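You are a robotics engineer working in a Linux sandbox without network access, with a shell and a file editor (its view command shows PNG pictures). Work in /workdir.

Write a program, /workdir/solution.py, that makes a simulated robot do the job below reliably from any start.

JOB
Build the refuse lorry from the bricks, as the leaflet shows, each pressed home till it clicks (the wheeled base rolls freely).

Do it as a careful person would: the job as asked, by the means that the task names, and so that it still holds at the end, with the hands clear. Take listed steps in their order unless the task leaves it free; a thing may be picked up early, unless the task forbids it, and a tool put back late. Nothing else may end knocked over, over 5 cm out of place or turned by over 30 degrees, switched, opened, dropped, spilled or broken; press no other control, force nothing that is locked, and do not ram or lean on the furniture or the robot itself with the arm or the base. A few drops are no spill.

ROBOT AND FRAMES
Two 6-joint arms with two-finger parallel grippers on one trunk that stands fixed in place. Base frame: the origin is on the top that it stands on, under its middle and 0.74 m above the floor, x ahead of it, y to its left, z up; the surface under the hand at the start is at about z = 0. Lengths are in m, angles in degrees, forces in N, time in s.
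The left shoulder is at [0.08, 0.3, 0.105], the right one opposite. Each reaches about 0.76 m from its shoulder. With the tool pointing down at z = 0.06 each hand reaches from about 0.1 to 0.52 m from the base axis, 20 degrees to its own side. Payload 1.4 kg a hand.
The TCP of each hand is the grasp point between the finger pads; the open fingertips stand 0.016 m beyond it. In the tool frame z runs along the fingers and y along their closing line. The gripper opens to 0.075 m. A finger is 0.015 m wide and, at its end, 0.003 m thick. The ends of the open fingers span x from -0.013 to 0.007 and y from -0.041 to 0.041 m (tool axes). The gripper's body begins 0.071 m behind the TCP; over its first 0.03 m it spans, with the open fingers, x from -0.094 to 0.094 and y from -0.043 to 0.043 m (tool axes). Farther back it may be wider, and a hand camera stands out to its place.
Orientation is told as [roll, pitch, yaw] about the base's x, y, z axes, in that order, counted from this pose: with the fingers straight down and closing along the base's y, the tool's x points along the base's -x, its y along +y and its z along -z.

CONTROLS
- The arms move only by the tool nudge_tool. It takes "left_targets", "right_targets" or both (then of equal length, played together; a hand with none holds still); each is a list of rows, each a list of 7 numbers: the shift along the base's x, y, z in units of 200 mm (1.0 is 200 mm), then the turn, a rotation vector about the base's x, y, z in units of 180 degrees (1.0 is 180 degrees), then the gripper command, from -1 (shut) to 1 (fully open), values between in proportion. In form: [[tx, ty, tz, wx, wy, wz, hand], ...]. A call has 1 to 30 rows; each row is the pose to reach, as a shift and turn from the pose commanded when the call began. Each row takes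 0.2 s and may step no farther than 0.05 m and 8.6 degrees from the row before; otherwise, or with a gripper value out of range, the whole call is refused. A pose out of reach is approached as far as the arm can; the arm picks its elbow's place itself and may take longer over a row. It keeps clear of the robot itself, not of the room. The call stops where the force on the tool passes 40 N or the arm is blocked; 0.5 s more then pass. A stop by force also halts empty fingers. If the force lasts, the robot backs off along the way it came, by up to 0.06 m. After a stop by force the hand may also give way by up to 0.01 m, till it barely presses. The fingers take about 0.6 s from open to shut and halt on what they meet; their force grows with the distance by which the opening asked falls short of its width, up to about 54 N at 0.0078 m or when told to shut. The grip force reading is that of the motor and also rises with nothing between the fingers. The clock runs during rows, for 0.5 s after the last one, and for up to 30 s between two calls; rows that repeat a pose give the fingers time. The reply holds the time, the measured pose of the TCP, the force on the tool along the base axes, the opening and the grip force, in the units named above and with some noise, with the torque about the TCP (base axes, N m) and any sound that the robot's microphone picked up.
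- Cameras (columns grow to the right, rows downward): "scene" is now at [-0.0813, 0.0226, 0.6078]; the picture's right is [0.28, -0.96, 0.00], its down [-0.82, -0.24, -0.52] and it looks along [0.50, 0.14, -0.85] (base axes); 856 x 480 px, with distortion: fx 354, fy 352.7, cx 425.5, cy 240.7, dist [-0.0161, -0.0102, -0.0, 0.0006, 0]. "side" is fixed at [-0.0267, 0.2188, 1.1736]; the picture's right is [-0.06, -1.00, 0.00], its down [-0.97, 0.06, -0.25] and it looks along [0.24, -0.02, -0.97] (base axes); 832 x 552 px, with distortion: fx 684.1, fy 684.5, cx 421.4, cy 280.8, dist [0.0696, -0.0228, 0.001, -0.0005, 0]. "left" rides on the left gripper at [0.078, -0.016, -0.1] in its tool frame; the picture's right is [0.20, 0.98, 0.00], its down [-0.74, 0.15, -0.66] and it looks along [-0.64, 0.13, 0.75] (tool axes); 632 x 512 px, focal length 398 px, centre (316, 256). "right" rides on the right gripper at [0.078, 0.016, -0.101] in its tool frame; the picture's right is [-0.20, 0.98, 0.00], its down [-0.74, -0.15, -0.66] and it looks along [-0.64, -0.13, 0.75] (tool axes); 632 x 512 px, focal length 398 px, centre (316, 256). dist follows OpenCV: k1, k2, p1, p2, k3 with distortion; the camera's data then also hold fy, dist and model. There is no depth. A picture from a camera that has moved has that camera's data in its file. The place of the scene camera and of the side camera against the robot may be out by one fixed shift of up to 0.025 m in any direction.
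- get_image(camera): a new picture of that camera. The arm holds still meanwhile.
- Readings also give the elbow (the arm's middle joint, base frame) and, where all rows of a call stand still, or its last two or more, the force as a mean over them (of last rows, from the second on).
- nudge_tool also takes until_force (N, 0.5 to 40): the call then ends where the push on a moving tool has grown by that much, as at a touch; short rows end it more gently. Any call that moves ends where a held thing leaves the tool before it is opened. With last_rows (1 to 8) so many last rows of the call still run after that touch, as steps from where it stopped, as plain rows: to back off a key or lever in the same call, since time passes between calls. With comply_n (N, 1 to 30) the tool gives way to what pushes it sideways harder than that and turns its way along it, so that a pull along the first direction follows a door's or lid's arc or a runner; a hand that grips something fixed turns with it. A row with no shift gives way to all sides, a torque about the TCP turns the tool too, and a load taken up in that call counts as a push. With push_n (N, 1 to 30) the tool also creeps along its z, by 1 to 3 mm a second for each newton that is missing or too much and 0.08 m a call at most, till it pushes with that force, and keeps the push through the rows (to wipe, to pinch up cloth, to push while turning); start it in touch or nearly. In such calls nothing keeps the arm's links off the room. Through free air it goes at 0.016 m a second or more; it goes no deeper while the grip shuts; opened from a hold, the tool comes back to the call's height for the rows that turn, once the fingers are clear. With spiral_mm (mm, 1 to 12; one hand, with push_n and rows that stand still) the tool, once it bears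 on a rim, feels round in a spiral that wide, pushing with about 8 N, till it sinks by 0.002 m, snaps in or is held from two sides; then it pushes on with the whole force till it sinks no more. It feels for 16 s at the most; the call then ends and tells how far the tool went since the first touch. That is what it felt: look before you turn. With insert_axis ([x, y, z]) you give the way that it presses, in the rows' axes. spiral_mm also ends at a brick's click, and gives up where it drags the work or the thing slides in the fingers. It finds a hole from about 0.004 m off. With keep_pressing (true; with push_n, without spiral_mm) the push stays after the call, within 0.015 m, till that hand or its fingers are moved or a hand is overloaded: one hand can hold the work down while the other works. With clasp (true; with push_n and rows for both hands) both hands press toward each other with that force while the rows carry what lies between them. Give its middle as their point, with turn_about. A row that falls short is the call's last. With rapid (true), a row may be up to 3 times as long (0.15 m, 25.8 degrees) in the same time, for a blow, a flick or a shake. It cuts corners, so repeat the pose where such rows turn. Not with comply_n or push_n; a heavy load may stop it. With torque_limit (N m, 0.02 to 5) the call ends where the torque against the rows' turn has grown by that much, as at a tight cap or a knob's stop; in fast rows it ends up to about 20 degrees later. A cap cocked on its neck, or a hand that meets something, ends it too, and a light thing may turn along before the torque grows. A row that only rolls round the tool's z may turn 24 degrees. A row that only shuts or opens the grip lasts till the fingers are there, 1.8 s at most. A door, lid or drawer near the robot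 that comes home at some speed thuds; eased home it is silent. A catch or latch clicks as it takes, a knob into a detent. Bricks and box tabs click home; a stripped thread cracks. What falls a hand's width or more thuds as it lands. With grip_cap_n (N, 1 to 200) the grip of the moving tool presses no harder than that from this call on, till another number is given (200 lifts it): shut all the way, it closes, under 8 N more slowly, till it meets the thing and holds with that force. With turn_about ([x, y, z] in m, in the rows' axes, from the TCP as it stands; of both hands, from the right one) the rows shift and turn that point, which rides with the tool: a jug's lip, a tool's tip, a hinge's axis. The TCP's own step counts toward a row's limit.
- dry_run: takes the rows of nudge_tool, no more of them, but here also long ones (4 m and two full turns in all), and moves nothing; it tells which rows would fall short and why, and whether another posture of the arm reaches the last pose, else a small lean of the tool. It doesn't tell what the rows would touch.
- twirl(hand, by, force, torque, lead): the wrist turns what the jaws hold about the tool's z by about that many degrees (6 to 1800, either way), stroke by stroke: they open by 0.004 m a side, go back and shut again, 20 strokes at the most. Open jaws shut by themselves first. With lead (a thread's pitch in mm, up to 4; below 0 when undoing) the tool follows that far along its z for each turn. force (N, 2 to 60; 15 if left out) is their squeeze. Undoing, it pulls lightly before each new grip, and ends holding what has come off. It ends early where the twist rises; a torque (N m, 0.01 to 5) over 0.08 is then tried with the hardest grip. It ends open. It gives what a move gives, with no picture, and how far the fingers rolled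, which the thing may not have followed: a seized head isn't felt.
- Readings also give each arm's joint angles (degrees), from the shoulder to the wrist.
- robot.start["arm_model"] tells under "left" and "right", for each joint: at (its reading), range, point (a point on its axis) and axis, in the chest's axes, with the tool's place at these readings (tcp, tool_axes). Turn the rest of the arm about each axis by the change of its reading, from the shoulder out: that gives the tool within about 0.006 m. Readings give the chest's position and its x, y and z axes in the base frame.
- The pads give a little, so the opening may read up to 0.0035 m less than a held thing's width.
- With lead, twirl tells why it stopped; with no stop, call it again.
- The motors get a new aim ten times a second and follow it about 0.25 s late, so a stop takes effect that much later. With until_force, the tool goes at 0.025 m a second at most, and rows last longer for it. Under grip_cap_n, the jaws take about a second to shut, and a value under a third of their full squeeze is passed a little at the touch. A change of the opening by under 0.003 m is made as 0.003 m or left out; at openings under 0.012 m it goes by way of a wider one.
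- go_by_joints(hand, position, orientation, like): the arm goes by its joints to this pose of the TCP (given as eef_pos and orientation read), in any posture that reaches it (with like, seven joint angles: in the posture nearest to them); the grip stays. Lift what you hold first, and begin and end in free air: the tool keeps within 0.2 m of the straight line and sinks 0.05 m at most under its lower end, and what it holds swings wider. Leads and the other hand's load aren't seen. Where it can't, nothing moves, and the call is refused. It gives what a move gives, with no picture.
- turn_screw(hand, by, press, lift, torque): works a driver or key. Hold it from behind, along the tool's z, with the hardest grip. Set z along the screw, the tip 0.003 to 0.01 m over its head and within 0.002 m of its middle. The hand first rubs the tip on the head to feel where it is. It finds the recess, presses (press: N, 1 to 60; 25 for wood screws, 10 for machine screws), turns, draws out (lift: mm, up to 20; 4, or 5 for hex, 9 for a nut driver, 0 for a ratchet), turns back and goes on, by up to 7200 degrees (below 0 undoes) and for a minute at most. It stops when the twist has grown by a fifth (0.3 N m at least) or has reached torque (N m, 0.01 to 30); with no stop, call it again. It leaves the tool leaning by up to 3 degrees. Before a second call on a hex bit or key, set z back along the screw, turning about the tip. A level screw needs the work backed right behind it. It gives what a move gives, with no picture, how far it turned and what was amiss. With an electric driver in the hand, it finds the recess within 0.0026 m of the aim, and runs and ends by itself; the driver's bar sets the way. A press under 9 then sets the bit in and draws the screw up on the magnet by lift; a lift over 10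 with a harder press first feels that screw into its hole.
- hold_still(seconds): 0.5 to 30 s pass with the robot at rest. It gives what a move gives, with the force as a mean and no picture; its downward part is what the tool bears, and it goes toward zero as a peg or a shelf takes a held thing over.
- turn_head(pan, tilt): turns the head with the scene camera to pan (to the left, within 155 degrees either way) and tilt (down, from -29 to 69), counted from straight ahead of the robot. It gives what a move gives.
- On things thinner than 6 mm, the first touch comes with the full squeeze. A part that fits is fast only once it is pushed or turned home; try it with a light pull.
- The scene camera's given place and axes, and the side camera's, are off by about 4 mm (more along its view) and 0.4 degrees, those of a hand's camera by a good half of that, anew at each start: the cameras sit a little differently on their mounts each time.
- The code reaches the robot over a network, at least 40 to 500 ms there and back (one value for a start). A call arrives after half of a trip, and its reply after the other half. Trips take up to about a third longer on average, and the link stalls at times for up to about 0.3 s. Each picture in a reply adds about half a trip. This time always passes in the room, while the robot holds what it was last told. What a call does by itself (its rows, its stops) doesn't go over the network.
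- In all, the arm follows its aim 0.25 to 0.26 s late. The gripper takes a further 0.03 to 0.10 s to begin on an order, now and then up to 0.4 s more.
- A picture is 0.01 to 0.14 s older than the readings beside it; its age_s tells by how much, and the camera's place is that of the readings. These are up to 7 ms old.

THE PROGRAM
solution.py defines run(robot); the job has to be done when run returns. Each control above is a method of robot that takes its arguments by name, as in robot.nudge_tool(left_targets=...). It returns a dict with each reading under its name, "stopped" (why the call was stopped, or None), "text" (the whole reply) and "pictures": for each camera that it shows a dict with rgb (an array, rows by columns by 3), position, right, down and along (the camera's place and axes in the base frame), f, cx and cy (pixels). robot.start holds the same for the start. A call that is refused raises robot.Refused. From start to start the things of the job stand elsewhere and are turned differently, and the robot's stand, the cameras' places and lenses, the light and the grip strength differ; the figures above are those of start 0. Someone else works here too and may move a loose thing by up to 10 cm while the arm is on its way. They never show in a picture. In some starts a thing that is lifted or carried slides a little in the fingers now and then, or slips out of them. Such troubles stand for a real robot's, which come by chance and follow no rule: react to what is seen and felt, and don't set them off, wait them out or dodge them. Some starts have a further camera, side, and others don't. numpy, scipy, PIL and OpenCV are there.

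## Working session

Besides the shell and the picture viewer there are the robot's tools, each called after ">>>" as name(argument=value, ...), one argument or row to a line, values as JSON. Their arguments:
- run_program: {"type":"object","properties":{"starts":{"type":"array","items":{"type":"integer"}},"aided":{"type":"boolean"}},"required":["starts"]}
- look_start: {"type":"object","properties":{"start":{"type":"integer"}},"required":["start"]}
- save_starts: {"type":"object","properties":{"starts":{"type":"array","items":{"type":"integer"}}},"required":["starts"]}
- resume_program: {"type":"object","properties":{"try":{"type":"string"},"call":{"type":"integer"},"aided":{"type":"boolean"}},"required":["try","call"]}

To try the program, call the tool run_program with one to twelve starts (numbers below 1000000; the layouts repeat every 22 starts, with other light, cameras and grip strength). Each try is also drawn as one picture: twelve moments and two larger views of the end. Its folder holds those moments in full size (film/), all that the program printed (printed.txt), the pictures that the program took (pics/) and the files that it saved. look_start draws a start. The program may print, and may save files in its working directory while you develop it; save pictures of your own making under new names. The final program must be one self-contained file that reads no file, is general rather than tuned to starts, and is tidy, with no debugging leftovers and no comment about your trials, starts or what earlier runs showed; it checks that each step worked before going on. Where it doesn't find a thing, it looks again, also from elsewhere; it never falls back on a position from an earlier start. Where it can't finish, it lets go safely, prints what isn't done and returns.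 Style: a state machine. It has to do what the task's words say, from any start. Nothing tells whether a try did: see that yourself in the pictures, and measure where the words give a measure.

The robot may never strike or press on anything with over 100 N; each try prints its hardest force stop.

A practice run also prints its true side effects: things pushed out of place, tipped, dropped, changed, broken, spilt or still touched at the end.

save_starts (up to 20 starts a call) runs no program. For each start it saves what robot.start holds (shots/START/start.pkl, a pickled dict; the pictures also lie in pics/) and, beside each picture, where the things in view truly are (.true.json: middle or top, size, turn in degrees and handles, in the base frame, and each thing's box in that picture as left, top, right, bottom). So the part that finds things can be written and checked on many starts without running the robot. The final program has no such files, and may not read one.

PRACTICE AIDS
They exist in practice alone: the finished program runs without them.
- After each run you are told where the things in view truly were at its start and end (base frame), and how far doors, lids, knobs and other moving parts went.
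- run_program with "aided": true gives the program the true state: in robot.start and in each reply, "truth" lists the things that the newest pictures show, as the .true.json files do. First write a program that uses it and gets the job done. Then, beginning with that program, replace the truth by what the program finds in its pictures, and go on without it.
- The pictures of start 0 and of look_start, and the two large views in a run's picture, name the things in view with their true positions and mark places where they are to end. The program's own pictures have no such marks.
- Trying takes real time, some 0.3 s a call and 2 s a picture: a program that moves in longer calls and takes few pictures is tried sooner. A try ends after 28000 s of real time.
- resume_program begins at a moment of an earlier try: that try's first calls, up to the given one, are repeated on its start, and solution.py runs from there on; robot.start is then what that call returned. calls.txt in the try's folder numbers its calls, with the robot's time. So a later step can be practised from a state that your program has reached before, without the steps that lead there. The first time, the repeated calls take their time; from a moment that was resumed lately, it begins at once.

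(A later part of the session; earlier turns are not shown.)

>>> run_program(
  starts=[124,125,127,128,129,130,131,132,137,141,144,142],
)

```text
start 124: the program ran to its end; ended at 1433 s after 921 calls; force stops 0; side effects: none; picture: runs/049_start124/film.png
truly, at the start (base frame, m): dark grey wheeled base middle [0.371, 0.271, 0.018], turned -131.0 degrees; green two-by-four brick middle [0.605, 0.546, 0.012], turned 131.0 degrees; green two-by-four brick middle [0.307, 0.144, 0.012], turned 164.0 degrees; black two-by-four building plate middle [0.389, -0.091, 0.005], turned -67.0 degrees; black two-by-four building plate middle [0.435, -0.213, 0.005], turned 26.0 degrees; orange two-by-four brick middle [0.25, 0.47, 0.012], turned -143.0 degrees; white two-by-four building plate middle [0.223, 0.661, 0.005], turned -19.0 degrees; white two-by-four building plate middle [0.46, 0.601, 0.005], turned 64.0 degrees; green two-by-four brick middle [0.43, 0.439, 0.012], turned -41.0 degrees; green two-by-four brick middle [0.231, 0.757, 0.012], turned 65.0 degrees; green two-by-four sloped brick middle [0.233, 0.042, 0.012], turned -170.0 degrees; green two-by-four brick middle [0.469, 0.012, 0.012], turned -125.0 degrees; orange one-by-four brick middle [0.355, 0.575, 0.012], turned 177.0 degrees; orange one-by-four brick middle [0.141, 0.255, 0.012], turned 114.0 degrees; white one-by-four window frame middle [0.382, 0.737, 0.021], turned -134.0 degrees; grey two-by-four building tile middle [0.217, 0.538, 0.003], turned 8.0 degrees
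truly, at the end (base frame, m): dark grey wheeled base middle [0.357, 0.283, 0.018], turned -96.0 degrees; green two-by-four brick middle [0.355, 0.267, 0.089], turned -7.0 degrees; green two-by-four brick middle [0.341, 0.284, 0.044], turned -96.0 degrees; black two-by-four building plate middle [0.362, 0.33, 0.037], turned 174.0 degrees; black two-by-four building plate middle [0.351, 0.235, 0.037], turned -7.0 degrees; orange two-by-four brick middle [0.351, 0.235, 0.05], turned -7.0 degrees; white two-by-four building plate middle [0.355, 0.267, 0.057], turned 174.0 degrees; white two-by-four building plate middle [0.358, 0.298, 0.057], turned -6.0 degrees; green two-by-four brick middle [0.373, 0.281, 0.044], turned -96.0 degrees; green two-by-four brick middle [0.373, 0.281, 0.069], turned -97.0 degrees; green two-by-four sloped brick middle [0.359, 0.299, 0.089], turned 84.0 degrees; green two-by-four brick middle [0.341, 0.284, 0.069], turned -97.0 degrees; orange one-by-four brick middle [0.352, 0.243, 0.069], turned -7.0 degrees; orange one-by-four brick middle [0.352, 0.243, 0.089], turned -7.0 degrees; white one-by-four window frame middle [0.35, 0.227, 0.079], turned -7.0 degrees; grey two-by-four building tile middle [0.355, 0.267, 0.099], turned 174.0 degrees
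[128] descend: the black plate is not where it was
[470] descend: the fingers did not get down beside the green 2x4 brick
[550] reach: the left arm fell short: out of reach
[583] bring: the left arm fell short: stopped in row 10 (left hand): the hel
[584] The orange 1x4 brick has fallen.
[810] bring: the yellow tile sits badly in the fingers
placed 20 clicks 20 calls 921 cpu 47

start 125: the program ran to its end; ended at 2092 s after 1259 calls; force stops 1, the hardest at 40 N; side effects: none; picture: runs/049_start125/film.png
truly, at the start (base frame, m): dark grey wheeled base middle [0.294, -0.088, 0.018], turned -76.0 degrees; green two-by-four brick middle [0.611, 0.204, 0.012], turned -71.0 degrees; green two-by-four brick middle [0.451, -0.175, 0.012], turned 95.0 degrees; black two-by-four building plate middle [0.209, -0.239, 0.005], turned -172.0 degrees; black two-by-four building plate middle [0.46, -0.454, 0.005], turned -9.0 degrees; orange two-by-four brick middle [0.285, -0.394, 0.012], turned -143.0 degrees; white two-by-four building plate middle [0.107, -0.029, 0.005], turned -71.0 degrees; white two-by-four building plate middle [0.157, 0.225, 0.005], turned -2.0 degrees; green two-by-four brick middle [0.423, 0.352, 0.012], turned -113.0 degrees; green two-by-four brick middle [0.243, 0.237, 0.012], turned 1.0 degrees; green two-by-four sloped brick middle [0.195, -0.46, 0.012], turned 125.0 degrees; green two-by-four brick middle [0.347, -0.309, 0.012], turned 167.0 degrees; orange one-by-four brick middle [0.19, -0.04, 0.012], turned 71.0 degrees; orange one-by-four brick middle [0.404, 0.086, 0.012], turned -28.0 degrees; white one-by-four window frame middle [0.202, 0.386, 0.021], turned -139.0 degrees; grey two-by-four building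 tile middle [0.415, 0.0, 0.003], turned -142.0 degrees
truly, at the end (base frame, m): dark grey wheeled base middle [0.344, -0.33, 0.018], turned 98.0 degrees; green two-by-four brick middle [0.328, -0.332, 0.069], turned -82.0 degrees; green two-by-four brick middle [0.328, -0.332, 0.044], turned -82.0 degrees; black two-by-four building plate middle [0.35, -0.378, 0.037], turned 8.0 degrees; black two-by-four building plate middle [0.338, -0.283, 0.037], turned -172.0 degrees; orange two-by-four brick middle [0.338, -0.283, 0.05], turned 8.0 degrees; white two-by-four building plate middle [0.342, -0.314, 0.057], turned 8.0 degrees; white two-by-four building plate middle [0.346, -0.346, 0.057], turned -172.0 degrees; green two-by-four brick middle [0.342, -0.314, 0.089], turned 7.0 degrees; green two-by-four brick middle [0.36, -0.328, 0.069], turned -82.0 degrees; green two-by-four sloped brick middle [0.346, -0.346, 0.089], turned -83.0 degrees; green two-by-four brick middle [0.36, -0.328, 0.044], turned 98.0 degrees; orange one-by-four brick middle [0.339, -0.291, 0.069], turned 8.0 degrees; orange one-by-four brick middle [0.339, -0.291, 0.089], turned -172.0 degrees; white one-by-four window frame middle [0.337, -0.275, 0.079], turned 8.0 degrees; grey two-by-four building tile middle [0.342, -0.314, 0.099], turned 7.0 degrees
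[476] bring: the right arm fell short: stopped in row 5 (right hand): the he
[477] The green sloped brick has fallen.
[524] grip: the green 2x4 brick does not show in the hand
[525] The green 2x4 brick has fallen.
[957] reach: the orange plate is not where it was
[1023] start_over: the orange plate will not go home
[1101] press: the right arm fell short: stopped in row 3 (right hand): the fo
[1108] put_down: something lies under the blue 2x2 brick
[1114] put_down: something lies under the blue 2x2 brick
[1259] Not sure: 1 of the parts built in gave no click.
placed 16 clicks 15 calls 1259 cpu 58

start 127: the program ran to its end; ended at 1324 s after 880 calls; force stops 0; side effects: none; picture: runs/049_start127/film.png
truly, at the start (base frame, m): dark grey wheeled base middle [0.375, 0.217, 0.018], turned 91.0 degrees; green two-by-four brick middle [0.475, 0.246, 0.012], turned 130.0 degrees; green two-by-four brick middle [0.487, 0.169, 0.012], turned 166.0 degrees; black two-by-four building plate middle [0.253, 0.034, 0.005], turned 136.0 degrees; black two-by-four building plate middle [0.201, -0.038, 0.005], turned 2.0 degrees; orange two-by-four brick middle [0.219, 0.153, 0.012], turned -76.0 degrees; white two-by-four building plate middle [0.605, 0.595, 0.005], turned -63.0 degrees; white two-by-four building plate middle [0.336, 0.448, 0.005], turned 18.0 degrees; green two-by-four brick middle [0.527, 0.488, 0.012], turned -97.0 degrees; green two-by-four brick middle [0.178, 0.322, 0.012], turned 178.0 degrees; green two-by-four sloped brick middle [0.093, 0.154, 0.012], turned -91.0 degrees; green two-by-four brick middle [0.282, -0.18, 0.012], turned -42.0 degrees; orange one-by-four brick middle [0.243, 0.28, 0.012], turned -79.0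 degrees; orange one-by-four brick middle [0.148, 0.538, 0.012], turned 9.0 degrees; white one-by-four window frame middle [0.274, 0.679, 0.021], turned -173.0 degrees; grey two-by-four building tile middle [0.382, 0.35, 0.003], turned 71.0 degrees
truly, at the end (base frame, m): dark grey wheeled base middle [0.358, 0.275, 0.018], turned 84.0 degrees; green two-by-four brick middle [0.342, 0.276, 0.044], turned 85.0 degrees; black two-by-four building plate middle [0.363, 0.323, 0.037], turned -6.0 degrees; black two-by-four building plate middle [0.354, 0.227, 0.037], turned -5.0 degrees; orange two-by-four brick middle [0.354, 0.227, 0.05], turned 175.0 degrees; white two-by-four building plate middle [0.36, 0.291, 0.057], turned -6.0 degrees; white two-by-four building plate middle [0.357, 0.259, 0.057], turned 174.0 degrees; green two-by-four brick middle [0.374, 0.273, 0.069], turned -96.0 degrees; green two-by-four brick middle [0.342, 0.276, 0.069], turned 84.0 degrees; green two-by-four sloped brick middle [0.36, 0.291, 0.089], turned 84.0 degrees; green two-by-four brick middle [0.357, 0.259, 0.089], turned -6.0 degrees; orange one-by-four brick middle [0.354, 0.235, 0.089], turned -5.0 degrees; orange one-by-four brick middle [0.354, 0.235, 0.069], turned 175.0 degrees; white one-by-four window frame middle [0.353, 0.219, 0.079], turned -5.0 degrees; grey two-by-four building tile middle [0.357, 0.259, 0.099], turned 174.0 degrees; orange two-by-four building plate middle [0.354, 0.227, 0.101], turned 175.0 degrees
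[431] reach: the left arm has no free way
[437] reach: the left arm has no free way
[541] bring: the orange 1x4 brick sits badly in the fingers
placed 20 clicks 20 calls 880 cpu 46

start 128: the program ran to its end; ended at 1613 s after 924 calls; force stops 1, the hardest at 40 N; side effects: none; picture: runs/049_start128/film.png
truly, at the start (base frame, m): dark grey wheeled base middle [0.258, 0.106, 0.018], turned 115.0 degrees; green two-by-four brick middle [0.353, 0.358, 0.012], turned 131.0 degrees; green two-by-four brick middle [-0.022, -0.115, 0.012], turned 139.0 degrees; black two-by-four building plate middle [0.183, -0.287, 0.005], turned -24.0 degrees; black two-by-four building plate middle [0.268, -0.167, 0.005], turned 85.0 degrees; orange two-by-four brick middle [0.351, -0.027, 0.012], turned 41.0 degrees; white two-by-four building plate middle [0.365, 0.266, 0.005], turned -180.0 degrees; white two-by-four building plate middle [0.196, 0.316, 0.005], turned -155.0 degrees; green two-by-four brick middle [0.472, 0.498, 0.012], turned 48.0 degrees; green two-by-four brick middle [0.122, 0.057, 0.012], turned -173.0 degrees; green two-by-four sloped brick middle [0.105, -0.137, 0.012], turned 128.0 degrees; green two-by-four brick middle [0.461, -0.24, 0.012], turned 34.0 degrees; orange one-by-four brick middle [0.266, 0.481, 0.012], turned -43.0 degrees; orange one-by-four brick middle [0.375, 0.13, 0.012], turned 68.0 degrees; white one-by-four window frame middle [0.432, 0.368, 0.021], turned 99.0 degrees; grey two-by-four building tile middle [0.505, 0.385, 0.003], turned -106.0 degrees
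truly, at the end (base frame, m): dark grey wheeled base middle [0.305, 0.125, 0.018], turned 53.0 degrees; green two-by-four brick middle [0.292, 0.135, 0.044], turned 53.0 degrees; green two-by-four brick middle [0.295, 0.113, 0.089], turned 143.0 degrees; black two-by-four building plate middle [0.276, 0.087, 0.037], turned -37.0 degrees; black two-by-four building plate middle [0.334, 0.163, 0.037], turned -37.0 degrees; orange two-by-four brick middle [0.276, 0.087, 0.05], turned 143.0 degrees; white two-by-four building plate middle [0.295, 0.113, 0.057], turned -37.0 degrees; white two-by-four building plate middle [0.315, 0.138, 0.057], turned -37.0 degrees; green two-by-four brick middle [0.317, 0.116, 0.069], turned -128.0 degrees; green two-by-four brick middle [0.317, 0.116, 0.044], turned 52.0 degrees; green two-by-four sloped brick middle [0.315, 0.138, 0.089], turned 53.0 degrees; green two-by-four brick middle [0.292, 0.135, 0.069], turned -127.0 degrees; orange one-by-four brick middle [0.28, 0.094, 0.089], turned 142.0 degrees; orange one-by-four brick middle [0.28, 0.094, 0.069], turned -38.0 degrees; white one-by-four window frame middle [0.271, 0.081, 0.079], turned -37.0 degrees; grey two-by-four building tile middle [0.295, 0.112, 0.099], turned 143.0 degrees
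[126] descend: the green 2x4 brick is not where it was
[227] reach: the right arm has no free way
placed 20 clicks 20 calls 924 cpu 50

start 129: the program ran to its end; ended at 1588 s after 1018 calls; force stops 0; side effects: none; picture: runs/049_start129/film.png
truly, at the start (base frame, m): dark grey wheeled base middle [0.32, -0.024, 0.018], turned 33.0 degrees; green two-by-four brick middle [0.289, 0.303, 0.012], turned -103.0 degrees; green two-by-four brick middle [0.178, -0.036, 0.012], turned 139.0 degrees; black two-by-four building plate middle [0.231, -0.302, 0.005], turned -87.0 degrees; black two-by-four building plate middle [0.433, -0.273, 0.005], turned 92.0 degrees; orange two-by-four brick middle [0.115, -0.477, 0.012], turned -121.0 degrees; white two-by-four building plate middle [0.189, 0.05, 0.005], turned -179.0 degrees; white two-by-four building plate middle [0.216, 0.184, 0.005], turned 88.0 degrees; green two-by-four brick middle [0.168, 0.258, 0.012], turned 10.0 degrees; green two-by-four brick middle [0.404, 0.153, 0.012], turned -172.0 degrees; green two-by-four sloped brick middle [0.146, -0.263, 0.012], turned 161.0 degrees; green two-by-four brick middle [0.302, -0.507, 0.012], turned 38.0 degrees; orange one-by-four brick middle [0.536, 0.258, 0.012], turned 17.0 degrees; orange one-by-four brick middle [0.434, 0.079, 0.012], turned -166.0 degrees; white one-by-four window frame middle [0.394, 0.284, 0.021], turned -69.0 degrees; grey two-by-four building tile middle [0.073, 0.113, 0.003], turned 62.0 degrees
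truly, at the end (base frame, m): dark grey wheeled base middle [0.331, -0.133, 0.018], turned -60.0 degrees; green two-by-four brick middle [0.339, -0.147, 0.089], turned 30.0 degrees; green two-by-four brick middle [0.317, -0.141, 0.044], turned 120.0 degrees; black two-by-four building plate middle [0.355, -0.174, 0.037], turned 30.0 degrees; black two-by-four building plate middle [0.307, -0.091, 0.037], turned 30.0 degrees; orange two-by-four brick middle [0.355, -0.174, 0.05], turned -150.0 degrees; white two-by-four building plate middle [0.339, -0.147, 0.057], turned 30.0 degrees; white two-by-four building plate middle [0.323, -0.119, 0.057], turned 30.0 degrees; green two-by-four brick middle [0.345, -0.125, 0.069], turned 120.0 degrees; green two-by-four brick middle [0.317, -0.141, 0.069], turned 120.0 degrees; green two-by-four sloped brick middle [0.323, -0.119, 0.089], turned 120.0 degrees; green two-by-four brick middle [0.345, -0.125, 0.044], turned 120.0 degrees; orange one-by-four brick middle [0.351, -0.167, 0.089], turned 30.0 degrees; orange one-by-four brick middle [0.351, -0.167, 0.069], turned 30.0 degrees; white one-by-four window frame middle [0.359, -0.181, 0.079], turned 30.0 degrees; grey two-by-four building tile middle [0.339, -0.147, 0.099], turned 30.0 degrees
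[465] reach: the right arm has no free way
[470] reach: the right arm fell short: out of reach
[731] descend: the left arm fell short: out of reach
[793] bring: the orange plate sits badly in the fingers
[796] put_down: the right arm fell short: stopped in row 6 (right hand): the
[797] The orange plate has fallen.
[807] bring: the orange plate sits badly in the fingers
placed 20 clicks 20 calls 1018 cpu 57

start 130: the program ran to its end; ended at 1585 s after 1030 calls; force stops 1, the hardest at 40 N; side effects: none; picture: runs/049_start130/film.png
truly, at the start (base frame, m): dark grey wheeled base middle [0.397, 0.307, 0.018], turned 150.0 degrees; green two-by-four brick middle [0.259, 0.398, 0.012], turned 81.0 degrees; green two-by-four brick middle [0.439, 0.169, 0.012], turned 121.0 degrees; black two-by-four building plate middle [0.333, 0.115, 0.005], turned -74.0 degrees; black two-by-four building plate middle [0.108, 0.0, 0.005], turned 127.0 degrees; orange two-by-four brick middle [0.387, -0.253, 0.012], turned -103.0 degrees; white two-by-four building plate middle [0.212, 0.564, 0.005], turned -48.0 degrees; white two-by-four building plate middle [0.487, 0.437, 0.005], turned -85.0 degrees; green two-by-four brick middle [0.482, 0.691, 0.012], turned -89.0 degrees; green two-by-four brick middle [0.162, 0.447, 0.012], turned 0.0 degrees; green two-by-four sloped brick middle [0.447, 0.059, 0.012], turned -172.0 degrees; green two-by-four brick middle [0.332, -0.003, 0.012], turned 148.0 degrees; orange one-by-four brick middle [0.15, 0.655, 0.012], turned 89.0 degrees; orange one-by-four brick middle [0.491, 0.556, 0.012], turned -72.0 degrees; white one-by-four window frame middle [0.352, 0.531, 0.021], turned -64.0 degrees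; grey two-by-four building tile middle [0.171, 0.282, 0.003], turned 168.0 degrees
truly, at the end (base frame, m): dark grey wheeled base middle [0.374, 0.307, 0.018], turned 103.0 degrees; green two-by-four brick middle [0.358, 0.303, 0.069], turned -77.0 degrees; green two-by-four brick middle [0.358, 0.303, 0.044], turned 103.0 degrees; black two-by-four building plate middle [0.363, 0.354, 0.037], turned 13.0 degrees; black two-by-four building plate middle [0.384, 0.26, 0.037], turned -167.0 degrees; orange two-by-four brick middle [0.384, 0.26, 0.05], turned 13.0 degrees; white two-by-four building plate middle [0.377, 0.291, 0.057], turned -167.0 degrees; white two-by-four building plate middle [0.37, 0.323, 0.057], turned -167.0 degrees; green two-by-four brick middle [0.377, 0.291, 0.089], turned -167.0 degrees; green two-by-four brick middle [0.389, 0.31, 0.044], turned -77.0 degrees; green two-by-four sloped brick middle [0.37, 0.322, 0.089], turned 103.0 degrees; green two-by-four brick middle [0.389, 0.31, 0.069], turned -77.0 degrees; orange one-by-four brick middle [0.382, 0.268, 0.069], turned -167.0 degrees; orange one-by-four brick middle [0.383, 0.268, 0.089], turned -167.0 degrees; white one-by-four window frame middle [0.386, 0.252, 0.079], turned -167.0 degrees; grey two-by-four building tile middle [0.377, 0.291, 0.099], turned -167.0 degrees
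[349] descend: the green 2x4 brick is not where it was
[668] descend: the fingers did not get down beside the grey tile
[675] reach: the left arm has no free way
[855] descend: the blue 2x2 brick is not where it was
[866] descend: the way to the blue 2x2 brick is no longer free
placed 20 clicks 20 calls 1030 cpu 52

start 131: the program ran to its end; ended at 1463 s after 939 calls; force stops 0; side effects: none; picture: runs/049_start131/film.png
truly, at the start (base frame, m): dark grey wheeled base middle [0.412, 0.217, 0.018], turned -106.0 degrees; green two-by-four brick middle [0.46, 0.343, 0.012], turned -69.0 degrees; green two-by-four brick middle [0.224, -0.185, 0.012], turned -103.0 degrees; black two-by-four building plate middle [0.514, 0.187, 0.005], turned -85.0 degrees; black two-by-four building plate middle [0.21, 0.125, 0.005], turned 136.0 degrees; orange two-by-four brick middle [0.481, -0.001, 0.012], turned 98.0 degrees; white two-by-four building plate middle [0.627, 0.633, 0.005], turned 164.0 degrees; white two-by-four building plate middle [0.299, 0.34, 0.005], turned -44.0 degrees; green two-by-four brick middle [0.402, 0.712, 0.012], turned 18.0 degrees; green two-by-four brick middle [0.501, 0.526, 0.012], turned 51.0 degrees; green two-by-four sloped brick middle [0.381, -0.155, 0.012], turned 171.0 degrees; green two-by-four brick middle [0.378, 0.037, 0.012], turned 60.0 degrees; orange one-by-four brick middle [0.427, 0.464, 0.012], turned -71.0 degrees; orange one-by-four brick middle [0.275, 0.213, 0.012], turned 63.0 degrees; white one-by-four window frame middle [0.323, 0.729, 0.021], turned 121.0 degrees; grey two-by-four building tile middle [0.276, 0.425, 0.003], turned -35.0 degrees
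truly, at the end (base frame, m): dark grey wheeled base middle [0.415, 0.22, 0.018], turned -107.0 degrees; green two-by-four brick middle [0.399, 0.224, 0.044], turned -107.0 degrees; green two-by-four brick middle [0.43, 0.215, 0.069], turned 73.0 degrees; black two-by-four building plate middle [0.429, 0.266, 0.037], turned -17.0 degrees; black two-by-four building plate middle [0.4, 0.174, 0.037], turned 163.0 degrees; orange two-by-four brick middle [0.4, 0.174, 0.05], turned 163.0 degrees; white two-by-four building plate middle [0.419, 0.235, 0.057], turned -17.0 degrees; white two-by-four building plate middle [0.41, 0.205, 0.057], turned 163.0 degrees; green two-by-four brick middle [0.41, 0.205, 0.089], turned 163.0 degrees; green two-by-four brick middle [0.399, 0.225, 0.069], turned -107.0 degrees; green two-by-four sloped brick middle [0.419, 0.235, 0.089], turned 73.0 degrees; green two-by-four brick middle [0.43, 0.215, 0.044], turned 73.0 degrees; orange one-by-four brick middle [0.403, 0.182, 0.069], turned 163.0 degrees; orange one-by-four brick middle [0.403, 0.182, 0.089], turned 163.0 degrees; white one-by-four window frame middle [0.398, 0.166, 0.079], turned 163.0 degrees; grey two-by-four building tile middle [0.41, 0.205, 0.099], turned 163.0 degrees
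[308] descend: the fingers did not get down beside the white plate
[692] bring: the window frame sits badly in the fingers
placed 20 clicks 20 calls 939 cpu 49

start 132: the program ran to its end; ended at 1593 s after 934 calls; force stops 0; side effects: none; picture: runs/049_start132/film.png
truly, at the start (base frame, m): dark grey wheeled base middle [0.351, 0.19, 0.018], turned 114.0 degrees; green two-by-four brick middle [0.255, 0.603, 0.012], turned -91.0 degrees; green two-by-four brick middle [0.35, 0.018, 0.012], turned -77.0 degrees; black two-by-four building plate middle [0.113, -0.093, 0.005], turned 135.0 degrees; black two-by-four building plate middle [0.42, -0.242, 0.005], turned 108.0 degrees; orange two-by-four brick middle [0.206, 0.135, 0.012], turned 98.0 degrees; white two-by-four building plate middle [0.195, 0.364, 0.005], turned -78.0 degrees; white two-by-four building plate middle [0.387, 0.694, 0.005], turned 111.0 degrees; green two-by-four brick middle [0.462, 0.745, 0.012], turned 119.0 degrees; green two-by-four brick middle [0.476, 0.385, 0.012], turned 104.0 degrees; green two-by-four sloped brick middle [0.48, 0.112, 0.012], turned -131.0 degrees; green two-by-four brick middle [0.07, 0.169, 0.012], turned 23.0 degrees; orange one-by-four brick middle [0.496, 0.55, 0.012], turned 103.0 degrees; orange one-by-four brick middle [0.127, 0.642, 0.012], turned -109.0 degrees; white one-by-four window frame middle [0.322, 0.515, 0.021], turned -163.0 degrees; grey two-by-four building tile middle [0.493, 0.196, 0.003], turned 122.0 degrees
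truly, at the end (base frame, m): dark grey wheeled base middle [0.339, 0.188, 0.018], turned 73.0 degrees; green two-by-four brick middle [0.355, 0.183, 0.044], turned -107.0 degrees; green two-by-four brick middle [0.324, 0.192, 0.044], turned -107.0 degrees; black two-by-four building plate middle [0.353, 0.234, 0.037], turned -17.0 degrees; black two-by-four building plate middle [0.326, 0.142, 0.037], turned 163.0 degrees; orange two-by-four brick middle [0.326, 0.142, 0.05], turned -17.0 degrees; white two-by-four building plate middle [0.335, 0.172, 0.057], turned -17.0 degrees; white two-by-four building plate middle [0.344, 0.203, 0.057], turned -17.0 degrees; green two-by-four brick middle [0.355, 0.183, 0.069], turned 73.0 degrees; green two-by-four brick middle [0.324, 0.192, 0.069], turned -107.0 degrees; green two-by-four sloped brick middle [0.344, 0.203, 0.089], turned 73.0 degrees; green two-by-four brick middle [0.335, 0.172, 0.089], turned -17.0 degrees; orange one-by-four brick middle [0.328, 0.149, 0.089], turned -17.0 degrees; orange one-by-four brick middle [0.328, 0.149, 0.069], turned -17.0 degrees; white one-by-four window frame middle [0.323, 0.134, 0.079], turned -17.0 degrees; grey two-by-four building tile middle [0.335, 0.172, 0.099], turned -17.0 degrees
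[237] descend: the orange 2x4 brick is not where it was
[426] reach: the left arm has no free way
[432] reach: the left arm has no free way
[454] descend: the fingers did not get down beside the green 2x4 brick
placed 20 clicks 20 calls 934 cpu 49

start 137: the program ran to its end; ended at 1386 s after 833 calls; force stops 0; side effects: none; picture: runs/049_start137/film.png
truly, at the start (base frame, m): dark grey wheeled base middle [0.412, 0.237, 0.018], turned 128.0 degrees; green two-by-four brick middle [0.375, 0.608, 0.012], turned 144.0 degrees; green two-by-four brick middle [0.461, 0.086, 0.012], turned -149.0 degrees; black two-by-four building plate middle [0.366, 0.081, 0.005], turned -17.0 degrees; black two-by-four building plate middle [0.28, -0.095, 0.005], turned -63.0 degrees; orange two-by-four brick middle [0.459, -0.067, 0.012], turned 56.0 degrees; white two-by-four building plate middle [0.161, 0.427, 0.005], turned -174.0 degrees; white two-by-four building plate middle [0.489, 0.366, 0.005], turned 102.0 degrees; green two-by-four brick middle [0.474, 0.511, 0.012], turned 151.0 degrees; green two-by-four brick middle [0.245, 0.395, 0.012], turned 83.0 degrees; green two-by-four sloped brick middle [0.163, -0.073, 0.012], turned -64.0 degrees; green two-by-four brick middle [0.278, 0.265, 0.012], turned 76.0 degrees; orange one-by-four brick middle [0.09, 0.493, 0.012], turned 42.0 degrees; orange one-by-four brick middle [0.24, 0.184, 0.012], turned 153.0 degrees; white one-by-four window frame middle [0.515, 0.649, 0.021], turned 76.0 degrees; grey two-by-four building tile middle [0.394, 0.773, 0.003], turned -86.0 degrees
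truly, at the end (base frame, m): dark grey wheeled base middle [0.385, 0.23, 0.018], turned 78.0 degrees; green two-by-four brick middle [0.382, 0.214, 0.089], turned 168.0 degrees; green two-by-four brick middle [0.37, 0.233, 0.069], turned -102.0 degrees; black two-by-four building plate middle [0.396, 0.276, 0.037], turned 168.0 degrees; black two-by-four building plate middle [0.375, 0.183, 0.037], turned -12.0 degrees; orange two-by-four brick middle [0.375, 0.183, 0.05], turned -12.0 degrees; white two-by-four building plate middle [0.382, 0.214, 0.057], turned -12.0 degrees; white two-by-four building plate middle [0.389, 0.245, 0.057], turned -12.0 degrees; green two-by-four brick middle [0.401, 0.226, 0.069], turned 78.0 degrees; green two-by-four brick middle [0.401, 0.226, 0.044], turned 78.0 degrees; green two-by-four sloped brick middle [0.389, 0.245, 0.089], turned 78.0 degrees; green two-by-four brick middle [0.37, 0.233, 0.044], turned 78.0 degrees; orange one-by-four brick middle [0.377, 0.19, 0.089], turned 168.0 degrees; orange one-by-four brick middle [0.377, 0.19, 0.069], turned 168.0 degrees; white one-by-four window frame middle [0.373, 0.175, 0.079], turned 168.0 degrees; grey two-by-four building tile middle [0.382, 0.214, 0.099], turned -12.0 degrees
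placed 20 clicks 20 calls 833 cpu 43

start 141: the program ran to its end; ended at 1519 s after 913 calls; force stops 0; side effects: none; picture: runs/049_start141/film.png
truly, at the start (base frame, m): dark grey wheeled base middle [0.329, 0.262, 0.018], turned 81.0 degrees; green two-by-four brick middle [0.318, 0.416, 0.012], turned -102.0 degrees; green two-by-four brick middle [0.42, -0.027, 0.012], turned -99.0 degrees; black two-by-four building plate middle [0.47, -0.139, 0.005], turned -14.0 degrees; black two-by-four building plate middle [0.12, -0.053, 0.005], turned 154.0 degrees; orange two-by-four brick middle [0.42, 0.158, 0.012], turned -5.0 degrees; white two-by-four building plate middle [0.218, 0.646, 0.005], turned -152.0 degrees; white two-by-four building plate middle [0.445, 0.546, 0.005], turned -179.0 degrees; green two-by-four brick middle [0.369, 0.681, 0.012], turned 104.0 degrees; green two-by-four brick middle [0.24, 0.519, 0.012], turned -40.0 degrees; green two-by-four sloped brick middle [0.265, -0.027, 0.012], turned -60.0 degrees; green two-by-four brick middle [0.413, 0.091, 0.012], turned 43.0 degrees; orange one-by-four brick middle [0.425, 0.469, 0.012], turned -150.0 degrees; orange one-by-four brick middle [0.232, 0.286, 0.012], turned 129.0 degrees; white one-by-four window frame middle [0.213, 0.362, 0.021], turned -43.0 degrees; grey two-by-four building tile middle [0.45, 0.345, 0.003], turned -138.0 degrees
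truly, at the end (base frame, m): dark grey wheeled base middle [0.348, 0.227, 0.018], turned 72.0 degrees; green two-by-four brick middle [0.363, 0.222, 0.044], turned -108.0 degrees; green two-by-four brick middle [0.363, 0.222, 0.069], turned 72.0 degrees; black two-by-four building plate middle [0.333, 0.181, 0.037], turned -18.0 degrees; black two-by-four building plate middle [0.363, 0.272, 0.037], turned -18.0 degrees; orange two-by-four brick middle [0.333, 0.181, 0.05], turned -18.0 degrees; white two-by-four building plate middle [0.353, 0.242, 0.057], turned 162.0 degrees; white two-by-four building plate middle [0.343, 0.212, 0.057], turned -18.0 degrees; green two-by-four brick middle [0.343, 0.212, 0.089], turned -18.0 degrees; green two-by-four brick middle [0.333, 0.232, 0.069], turned -108.0 degrees; green two-by-four sloped brick middle [0.353, 0.242, 0.089], turned 72.0 degrees; green two-by-four brick middle [0.333, 0.232, 0.044], turned 72.0 degrees; orange one-by-four brick middle [0.335, 0.189, 0.069], turned -19.0 degrees; orange one-by-four brick middle [0.335, 0.189, 0.089], turned 162.0 degrees; white one-by-four window frame middle [0.33, 0.174, 0.079], turned -18.0 degrees; grey two-by-four building tile middle [0.343, 0.212, 0.099], turned 162.0 degrees
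[87] descend: the green 2x4 brick is not where it was
[157] reach: the black plate is not where it was
[173] descend: the fingers did not get down beside the black plate
[755] bring: the blue 2x2 brick sits badly in the fingers
placed 20 clicks 20 calls 913 cpu 46

start 144: the program ran to its end; ended at 1603 s after 999 calls; force stops 0; side effects: none; picture: runs/049_start144/film.png
truly, at the start (base frame, m): dark grey wheeled base middle [0.314, -0.135, 0.018], turned 73.0 degrees; green two-by-four brick middle [0.164, 0.086, 0.012], turned -136.0 degrees; green two-by-four brick middle [0.36, -0.485, 0.012], turned -32.0 degrees; black two-by-four building plate middle [0.425, -0.191, 0.005], turned -56.0 degrees; black two-by-four building plate middle [0.183, -0.416, 0.005], turned -85.0 degrees; orange two-by-four brick middle [0.379, 0.024, 0.012], turned -42.0 degrees; white two-by-four building plate middle [0.085, 0.106, 0.005], turned -65.0 degrees; white two-by-four building plate middle [0.261, 0.025, 0.005], turned -66.0 degrees; green two-by-four brick middle [0.208, 0.377, 0.012], turned -80.0 degrees; green two-by-four brick middle [0.361, 0.32, 0.012], turned -4.0 degrees; green two-by-four sloped brick middle [0.365, -0.384, 0.012], turned 92.0 degrees; green two-by-four brick middle [0.279, -0.272, 0.012], turned 98.0 degrees; orange one-by-four brick middle [0.434, 0.118, 0.012], turned 9.0 degrees; orange one-by-four brick middle [0.354, 0.205, 0.012], turned -76.0 degrees; white one-by-four window frame middle [0.239, 0.137, 0.021], turned 85.0 degrees; grey two-by-four building tile middle [0.518, 0.186, 0.003], turned -27.0 degrees
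truly, at the end (base frame, m): dark grey wheeled base middle [0.311, -0.131, 0.018], turned 139.0 degrees; green two-by-four brick middle [0.301, -0.143, 0.069], turned 139.0 degrees; green two-by-four brick middle [0.322, -0.119, 0.044], turned 139.0 degrees; black two-by-four building plate middle [0.347, -0.163, 0.037], turned 49.0 degrees; black two-by-four building plate middle [0.275, -0.099, 0.037], turned 49.0 degrees; orange two-by-four brick middle [0.347, -0.163, 0.05], turned 48.0 degrees; white two-by-four building plate middle [0.299, -0.12, 0.057], turned 49.0 degrees; white two-by-four building plate middle [0.323, -0.142, 0.057], turned -131.0 degrees; green two-by-four brick middle [0.323, -0.141, 0.089], turned 49.0 degrees; green two-by-four brick middle [0.322, -0.119, 0.069], turned -41.0 degrees; green two-by-four sloped brick middle [0.299, -0.12, 0.089], turned 139.0 degrees; green two-by-four brick middle [0.301, -0.143, 0.044], turned 139.0 degrees; orange one-by-four brick middle [0.341, -0.157, 0.069], turned -132.0 degrees; orange one-by-four brick middle [0.341, -0.157, 0.089], turned 48.0 degrees; white one-by-four window frame middle [0.353, -0.168, 0.079], turned -131.0 degrees; grey two-by-four building tile middle [0.323, -0.141, 0.099], turned -131.0 degrees
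placed 20 clicks 20 calls 999 cpu 52

start 142: the program ran to its end; ended at 1637 s after 995 calls; force stops 0; side effects: none; picture: runs/049_start142/film.png
truly, at the start (base frame, m): dark grey wheeled base middle [0.37, 0.083, 0.018], turned -3.0 degrees; green two-by-four brick middle [0.318, 0.224, 0.012], turned 20.0 degrees; green two-by-four brick middle [0.209, 0.027, 0.012], turned 65.0 degrees; black two-by-four building plate middle [0.164, -0.311, 0.005], turned 89.0 degrees; black two-by-four building plate middle [0.32, -0.408, 0.005], turned 104.0 degrees; orange two-by-four brick middle [0.419, -0.076, 0.012], turned -100.0 degrees; white two-by-four building plate middle [0.322, 0.295, 0.005], turned -8.0 degrees; white two-by-four building plate middle [0.406, 0.248, 0.005], turned 77.0 degrees; green two-by-four brick middle [0.059, 0.512, 0.012], turned 124.0 degrees; green two-by-four brick middle [0.453, 0.357, 0.012], turned -20.0 degrees; green two-by-four sloped brick middle [0.351, -0.21, 0.012], turned -80.0 degrees; green two-by-four brick middle [0.155, -0.115, 0.012], turned 99.0 degrees; orange one-by-four brick middle [0.112, 0.052, 0.012], turned -52.0 degrees; orange one-by-four brick middle [0.357, 0.414, 0.012], turned -119.0 degrees; white one-by-four window frame middle [0.247, 0.253, 0.021], turned 69.0 degrees; grey two-by-four building tile middle [0.229, 0.4, 0.003], turned -157.0 degrees
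truly, at the end (base frame, m): dark grey wheeled base middle [0.338, 0.107, 0.018], turned 54.0 degrees; green two-by-four brick middle [0.325, 0.116, 0.044], turned 54.0 degrees; green two-by-four brick middle [0.325, 0.116, 0.069], turned -126.0 degrees; black two-by-four building plate middle [0.366, 0.146, 0.037], turned -36.0 degrees; black two-by-four building plate middle [0.31, 0.068, 0.037], turned -36.0 degrees; orange two-by-four brick middle [0.31, 0.068, 0.05], turned 144.0 degrees; white two-by-four building plate middle [0.329, 0.094, 0.057], turned 144.0 degrees; white two-by-four building plate middle [0.347, 0.12, 0.057], turned -36.0 degrees; green two-by-four brick middle [0.351, 0.098, 0.044], turned -126.0 degrees; green two-by-four brick middle [0.329, 0.094, 0.089], turned -36.0 degrees; green two-by-four sloped brick middle [0.348, 0.12, 0.089], turned 54.0 degrees; green two-by-four brick middle [0.351, 0.098, 0.069], turned -126.0 degrees; orange one-by-four brick middle [0.315, 0.075, 0.089], turned 144.0 degrees; orange one-by-four brick middle [0.315, 0.075, 0.069], turned 144.0 degrees; white one-by-four window frame middle [0.305, 0.062, 0.079], turned 144.0 degrees; grey two-by-four building tile middle [0.329, 0.094, 0.099], turned -36.0 degrees
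[152] reach: the right arm has no free way
[279] descend: the orange 2x4 brick is not where it was
placed 20 clicks 20 calls 995 cpu 50
```

```bash
cd /workdir; awk -F'[][]' '$2>=940' runs/049_start125/notes.txt | grep -v "flick\|  sank\|poised\|trimmed" | cut -c1-190 | head -150
```

```text
[941] > inspect 47
[943]   inspect 0.74 0.68 138 True
[943] ## Step 8: the grey tile is in its place.
[943] > decide 47
[943] > tamp 47
[948]   tamp [ 16.  -8. 118.] [ 0.3 -0.5 -5.5  0.3  0.  -0.2] (0.72, 0.59) 2
[950]   lean 24 13 [-0.5 -0.9 24.3] [-0.01 -0.06  0.15  0.13  0.44 -0.04]
[951]    nudge_tool ['heard: click']
[951]   lean 32 14 [-0.9 -1.  29.6] [-0.02  0.08  0.22  0.03  0.35 -0.04]
[952]   lean 34 14 [-0.2 -0.2 31.8] [-0.01  0.09  0.25 -0.02  0.35 -0.05]
[952]   tamped [ 1.2 -1.   6.8  2.8  0.1 -0.1] 1
[954] > decide 48
[954] > reach 48 right orange plate [ 0.19 -0.35 93.72] tilt 0 w 0.032 to [  0.33  -0.48 145.81]
[957] ## reach: the orange plate is not where it was
[957] > recover 48
[960] > decide 48
[960] > reach 48 right orange plate [ 0.26 -0.33 95.17] tilt 0 w 0.064 to None
[963] > descend 48
[967] down [1.9 0.2 0.9 0.4 0.8 0.1] [-0.5  0.2  5.9]
[967] > grip 48
[970] held 0.0628 0.72 [-1.1 -2.5  1.3 -1.5 -0.   0.3]
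[970] > bring 48
[973]   over [ 0.86 -0.07 -0.6   0.48 -1.7  -1.04] (0.71, 0.35, 0.69, 0.91)
[975]   over [ 0.14 -0.01 -0.57  0.17 -0.18 -0.41] (0.71, 0.28, 0.68, 0.9)
[975] > lower 49
[977] > align 49
[978]   align [-0.67  5.5  -0.11] h 3.3 [-0.2 -0.9] (0.71, 0.3, 0.7, 0.9)
[980]   align [ 0.23  0.73 -0.12] h 4.5 [0.  0.6] (0.71, 0.26, 0.7, 0.9)
[982]   align [-0.94 -0.03 -0.13] h 4.8 [-0.3  0.8] (0.72, 0.26, 0.69, 0.9)
[984]   align [-0.35 -0.03 -0.14] h 4.8 [-0.1  0.8] (0.71, 0.26, 0.7, 0.9)
[986]   align [ 0.86 -0.03 -0.12] h 4.7 [0.1 0.8] (0.72, 0.26, 0.69, 0.9)
[988]   align [ 0.68 -0.   -0.13] h 4.6 [0.1 0.8] (0.71, 0.26, 0.69, 0.9)
[990]   align [-0.29  0.02 -0.12] h 4.5 [-0.1  0.8] (0.72, 0.26, 0.69, 0.9)
[990] > press 49
[992]   at [-0.2  0.   3.8 -0.9  0.8  0.2] (0.69, 0.23, 0.74, 0.77)
[992] > try_lifting 49
[995]   lifted 0.72 0.44 9.1
[995] > align 49
[996]   align [-0.2  -0.46 -0.19] h 4.1 [-0.1  0.8] (0.72, 0.26, 0.7, 0.9)
[998]   align [-0.2  -0.47 -0.18] h 4.1 [-0.1  1. ] (0.73, 0.26, 0.69, 0.9)
[1000]   align [-0.15  0.25 -0.18] h 3.9 [-0.1  0.8] (0.72, 0.26, 0.7, 0.9)
[1000] > press 50
[1002]   at [ 0.6  0.   4.4 -0.9  0.9  0.2] (0.7, 0.26, 0.72, 0.77)
[1002] > try_lifting 50
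[1005]   lifted 0.72 0.25 11.5
[1005] > align 50
[1006]   align [ 0.16 -0.29 -0.17] h 6.4 [0.4 1. ] (0.73, 0.26, 0.69, 0.9)
[1008]   align [ 0.15  0.24 -0.17] h 6.3 [0.4 0.8] (0.73, 0.26, 0.69, 0.9)
[1008] > press 50
[1010]   at [ 1.1  0.1  4.3 -1.   1.3  0.2] (0.72, 0.28, 0.72, 0.77)
[1010] > try_lifting 50
[1013]   lifted 0.72 0.23 8.6
[1013] > align 50
[1014]   align [ 0.2   1.29 -0.15] h 3.2 [-0.4  1.3] (0.72, 0.28, 0.7, 0.9)
[1016]   align [ 0.2  -0.04 -0.16] h 3.7 [-0.3  1.6] (0.7, 0.24, 0.7, 0.9)
[1016] > press 50
[1018]   at [-0.3  0.   3.8 -1.2  1.9  0.1] (0.69, 0.24, 0.72, 0.77)
[1018] > try_lifting 50
[1022]   lifted 0.72 0.26 10.0
[1022] > start_over 50
[1023] ## start_over: the orange plate will not go home
[1023] > recover 50
[1025] > put_down 51
[1028] put [ 0.9  0.3 -0.2  0.1  0.3 -0.1] [2.6 1.  4.6]
[1031] > decide 51
[1031] > reach 51 right orange plate [ 0.37 -0.37 76.41] tilt 0 w 0.064 to None
[1033] > descend 51
[1037] down [ 1.1 -0.7  0.8  0.5  0.4  0.1] [ 0.8 -1.2  4.5]
[1037] > grip 51
[1040] held 0.0628 0.68 [-1.1 -1.4  0.8  0.2 -0.   0.2]
[1040] > bring 51
[1042]   over [-0.11  0.38 -0.6  -0.75 -0.09  0.13] (0.7, 0.3, 0.64, 0.9)
[1042] > lower 51
[1044] > align 51
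[1045]   align [-1.1   5.96  0.16] h 3.9 [-0.1 -1.1] (0.68, 0.32, 0.66, 0.9)
[1047]   align [-0.06 -0.12  0.18] h 5.3 [0.1 0.8] (0.72, 0.26, 0.66, 0.9)
[1047] > press 51
[1049]   at [ 0.1 -0.1  2.9 -1.2  0.8 -0.1] (0.7, 0.23, 0.69, 0.77)
[1050]    nudge_tool ['heard: click']
[1050]   lean 25 15 [ 1.4  0.7 24.1] [ 0.09 -1.61  2.5  -2.23 -0.37 -0.  ]
[1051]   lean 34 15 [ 0.2  1.5 30.8] [ 0.19 -1.15  2.74 -2.44 -0.45 -0.02]
[1052]   lean 36 15 [ 1.5  0.9 33.6] [ 0.06 -1.13  2.78 -2.49 -0.55  0.01]
[1052]   rock
[1055]   at [ 0.4 -0.  -1.1  0.7  1.   0.1] (0.69, 0.25, 0.59, 0.64)
[1055] > release 51
[1057] > inspect 51
[1059]   inspect 0.72 0.82 269 True
[1059] ## Step 8: the orange plate is in its place.
[1059] > decide 52
[1059] > reach 52 right blue 2x2 brick [ 0.4  -0.54 63.95] tilt 0 w 0.032 to None
[1061] > descend 52
[1065] down [ 0.1  0.8  0.2 -0.1 -0.1  0. ] [-0.3  0.   1. ]
[1065] > grip 52
[1068] held 0.0305 0.7 [ 0.1 -1.2  0.5 -0.1  1.1 -0.3]
[1068] > bring 52
[1070]   over [-0.94  0.29 -0.95 -0.27 -0.17  0.39] (0.7, 0.33, 0.67, 0.8)
[1072]   over [-0.33  0.23 -0.51 -0.01 -0.05  0.54] (0.7, 0.44, 0.68, 0.8)
[1072] > lower 52
[1074] > align 52
[1075]   align [ 0.72 -4.52  0.13] h 3.0 [-0.2  0.5] (0.67, 0.39, 0.54, 0.36)
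[1077]   align [-0.11 -1.39  0.18] h 3.2 [0.3 0.2] (0.68, 0.24, 0.59, 0.39)
[1079]   align [-0.03 -0.57  0.13] h 3.3 [ 0.5 -0.1] (0.67, 0.24, 0.61, 0.39)
[1081]   align [ 0.01 -0.48  0.14] h 3.3 [ 0.5 -0.1] (0.67, 0.24, 0.6, 0.39)
[1083]   align [ 0.08 -0.46  0.14] h 3.3 [ 0.5 -0.2] (0.68, 0.24, 0.6, 0.39)
[1085]   align [ 0.17 -0.34  0.14] h 3.3 [ 0.6 -0.4] (0.69, 0.27, 0.61, 0.39)
[1087]   align [ 0.24 -0.34  0.13] h 3.3 [ 0.6 -0.4] (0.68, 0.29, 0.6, 0.42)
[1089]   align [ 0.2  -0.34  0.13] h 3.3 [ 0.6 -0.4] (0.69, 0.3, 0.61, 0.4)
[1091]   align [ 0.42 -0.19  0.16] h 3.4 [ 0.7 -0.6] (0.69, 0.32, 0.61, 0.39)
[1093]   align [ 0.01 -0.41  0.16] h 3.4 [ 0.6 -0.7] (0.68, 0.33, 0.6, 0.39)
[1095]   align [ 0.21 -0.28  0.15] h 3.5 [ 0.7 -0.8] (0.69, 0.35, 0.59, 0.39)
[1095] > press 53
[1097]   at [-0.7 -0.6  2.  -0.3 -1.6 -0.1] (0.7, 0.4, 0.57, 0.31)
[1098]   lean 25 15 [-2.  -1.4 24.8] [ 0.15 -0.65  0.48 -0.48  0.41 -0.12]
[1099]   lean 33 15 [-1.3 -0.5 31.1] [ 0.25 -0.1   0.88 -0.62  0.42 -0.15]
[1099]   rock
[1101]    nudge_tool ['heard: click']
[1101] !! nudge_tool ['t: 1776.5', "right joints allow a turn about the tool's z of: [190.0, -50.0]", 'heard: click', 'stops so far: 1, the hardest at 40 N', 'stopped in row 3 (right hand): 
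[1101] ## press: the right arm fell short: stopped in row 3 (right hand): the force on the tool passed its limit at 40 N (the readings are from after the stop); the commanded pose is now the
[1101] > recover 53
[1104] > put_down 54
[1108]    nudge_tool ['heard: pop']
[1108] put [ 22.6  -4.5 -27.3  -0.4   4.9   0.4] [ 0.8 -1.  21. ]
[1108] ## put_down: something lies under the blue 2x2 brick
[1108] > recover 54
[1111] > put_down 54
[1114] put [ 30.8   0.2 -26.6  -0.3   5.4   0.3] [ 1.4  0.5 19.7]
[1114] ## put_down: something lies under the blue 2x2 brick
[1114] > recover 54
[1117] > put_down 54
[1120] put [ 30.6  -1.3 -26.4  -0.5   5.8   0.6] [ 1.3  0.2 20.1]
[1120] ## put_down: something lies under the blue 2x2 brick
[1120] > recover 54
[1123] > put_down 54
[1126]    nudge_tool ['heard: click']
[1126] put [ 29.4   1.6 -26.5   0.7   5.4  -0.2] [ 1.1  0.  20.8]
[1126] ## put_down: something lies under the blue 2x2 brick
[1126] > recover 54
[1129] > put_down 54
[1132]    nudge_tool ['heard: pop']
[1132] put [ 29.2  -2.2 -26.3  -1.1   7.2   0.8] [-0.1 -0.8 21.2]
[1132] ## put_down: something lies under the blue 2x2 brick
[1132] > recover 54
[1135] > put_down 55
[1139]    nudge_tool ['heard: click']
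[1139] put [ 10.4   4.4 -29.7   0.3   1.6   0.4] [ 0.6  1.6 22.5]
[1139] ## put_down: something lies under the blue 2x2 brick
[1139] > recover 55
[1142] > put_down 55
[1145] put [  5.8   0.4 -29.3   0.2  -0.5  -0.3] [ 0.5  0.6 23.3]
[1145] ## put_down: something lies under the blue 2x2 brick
```

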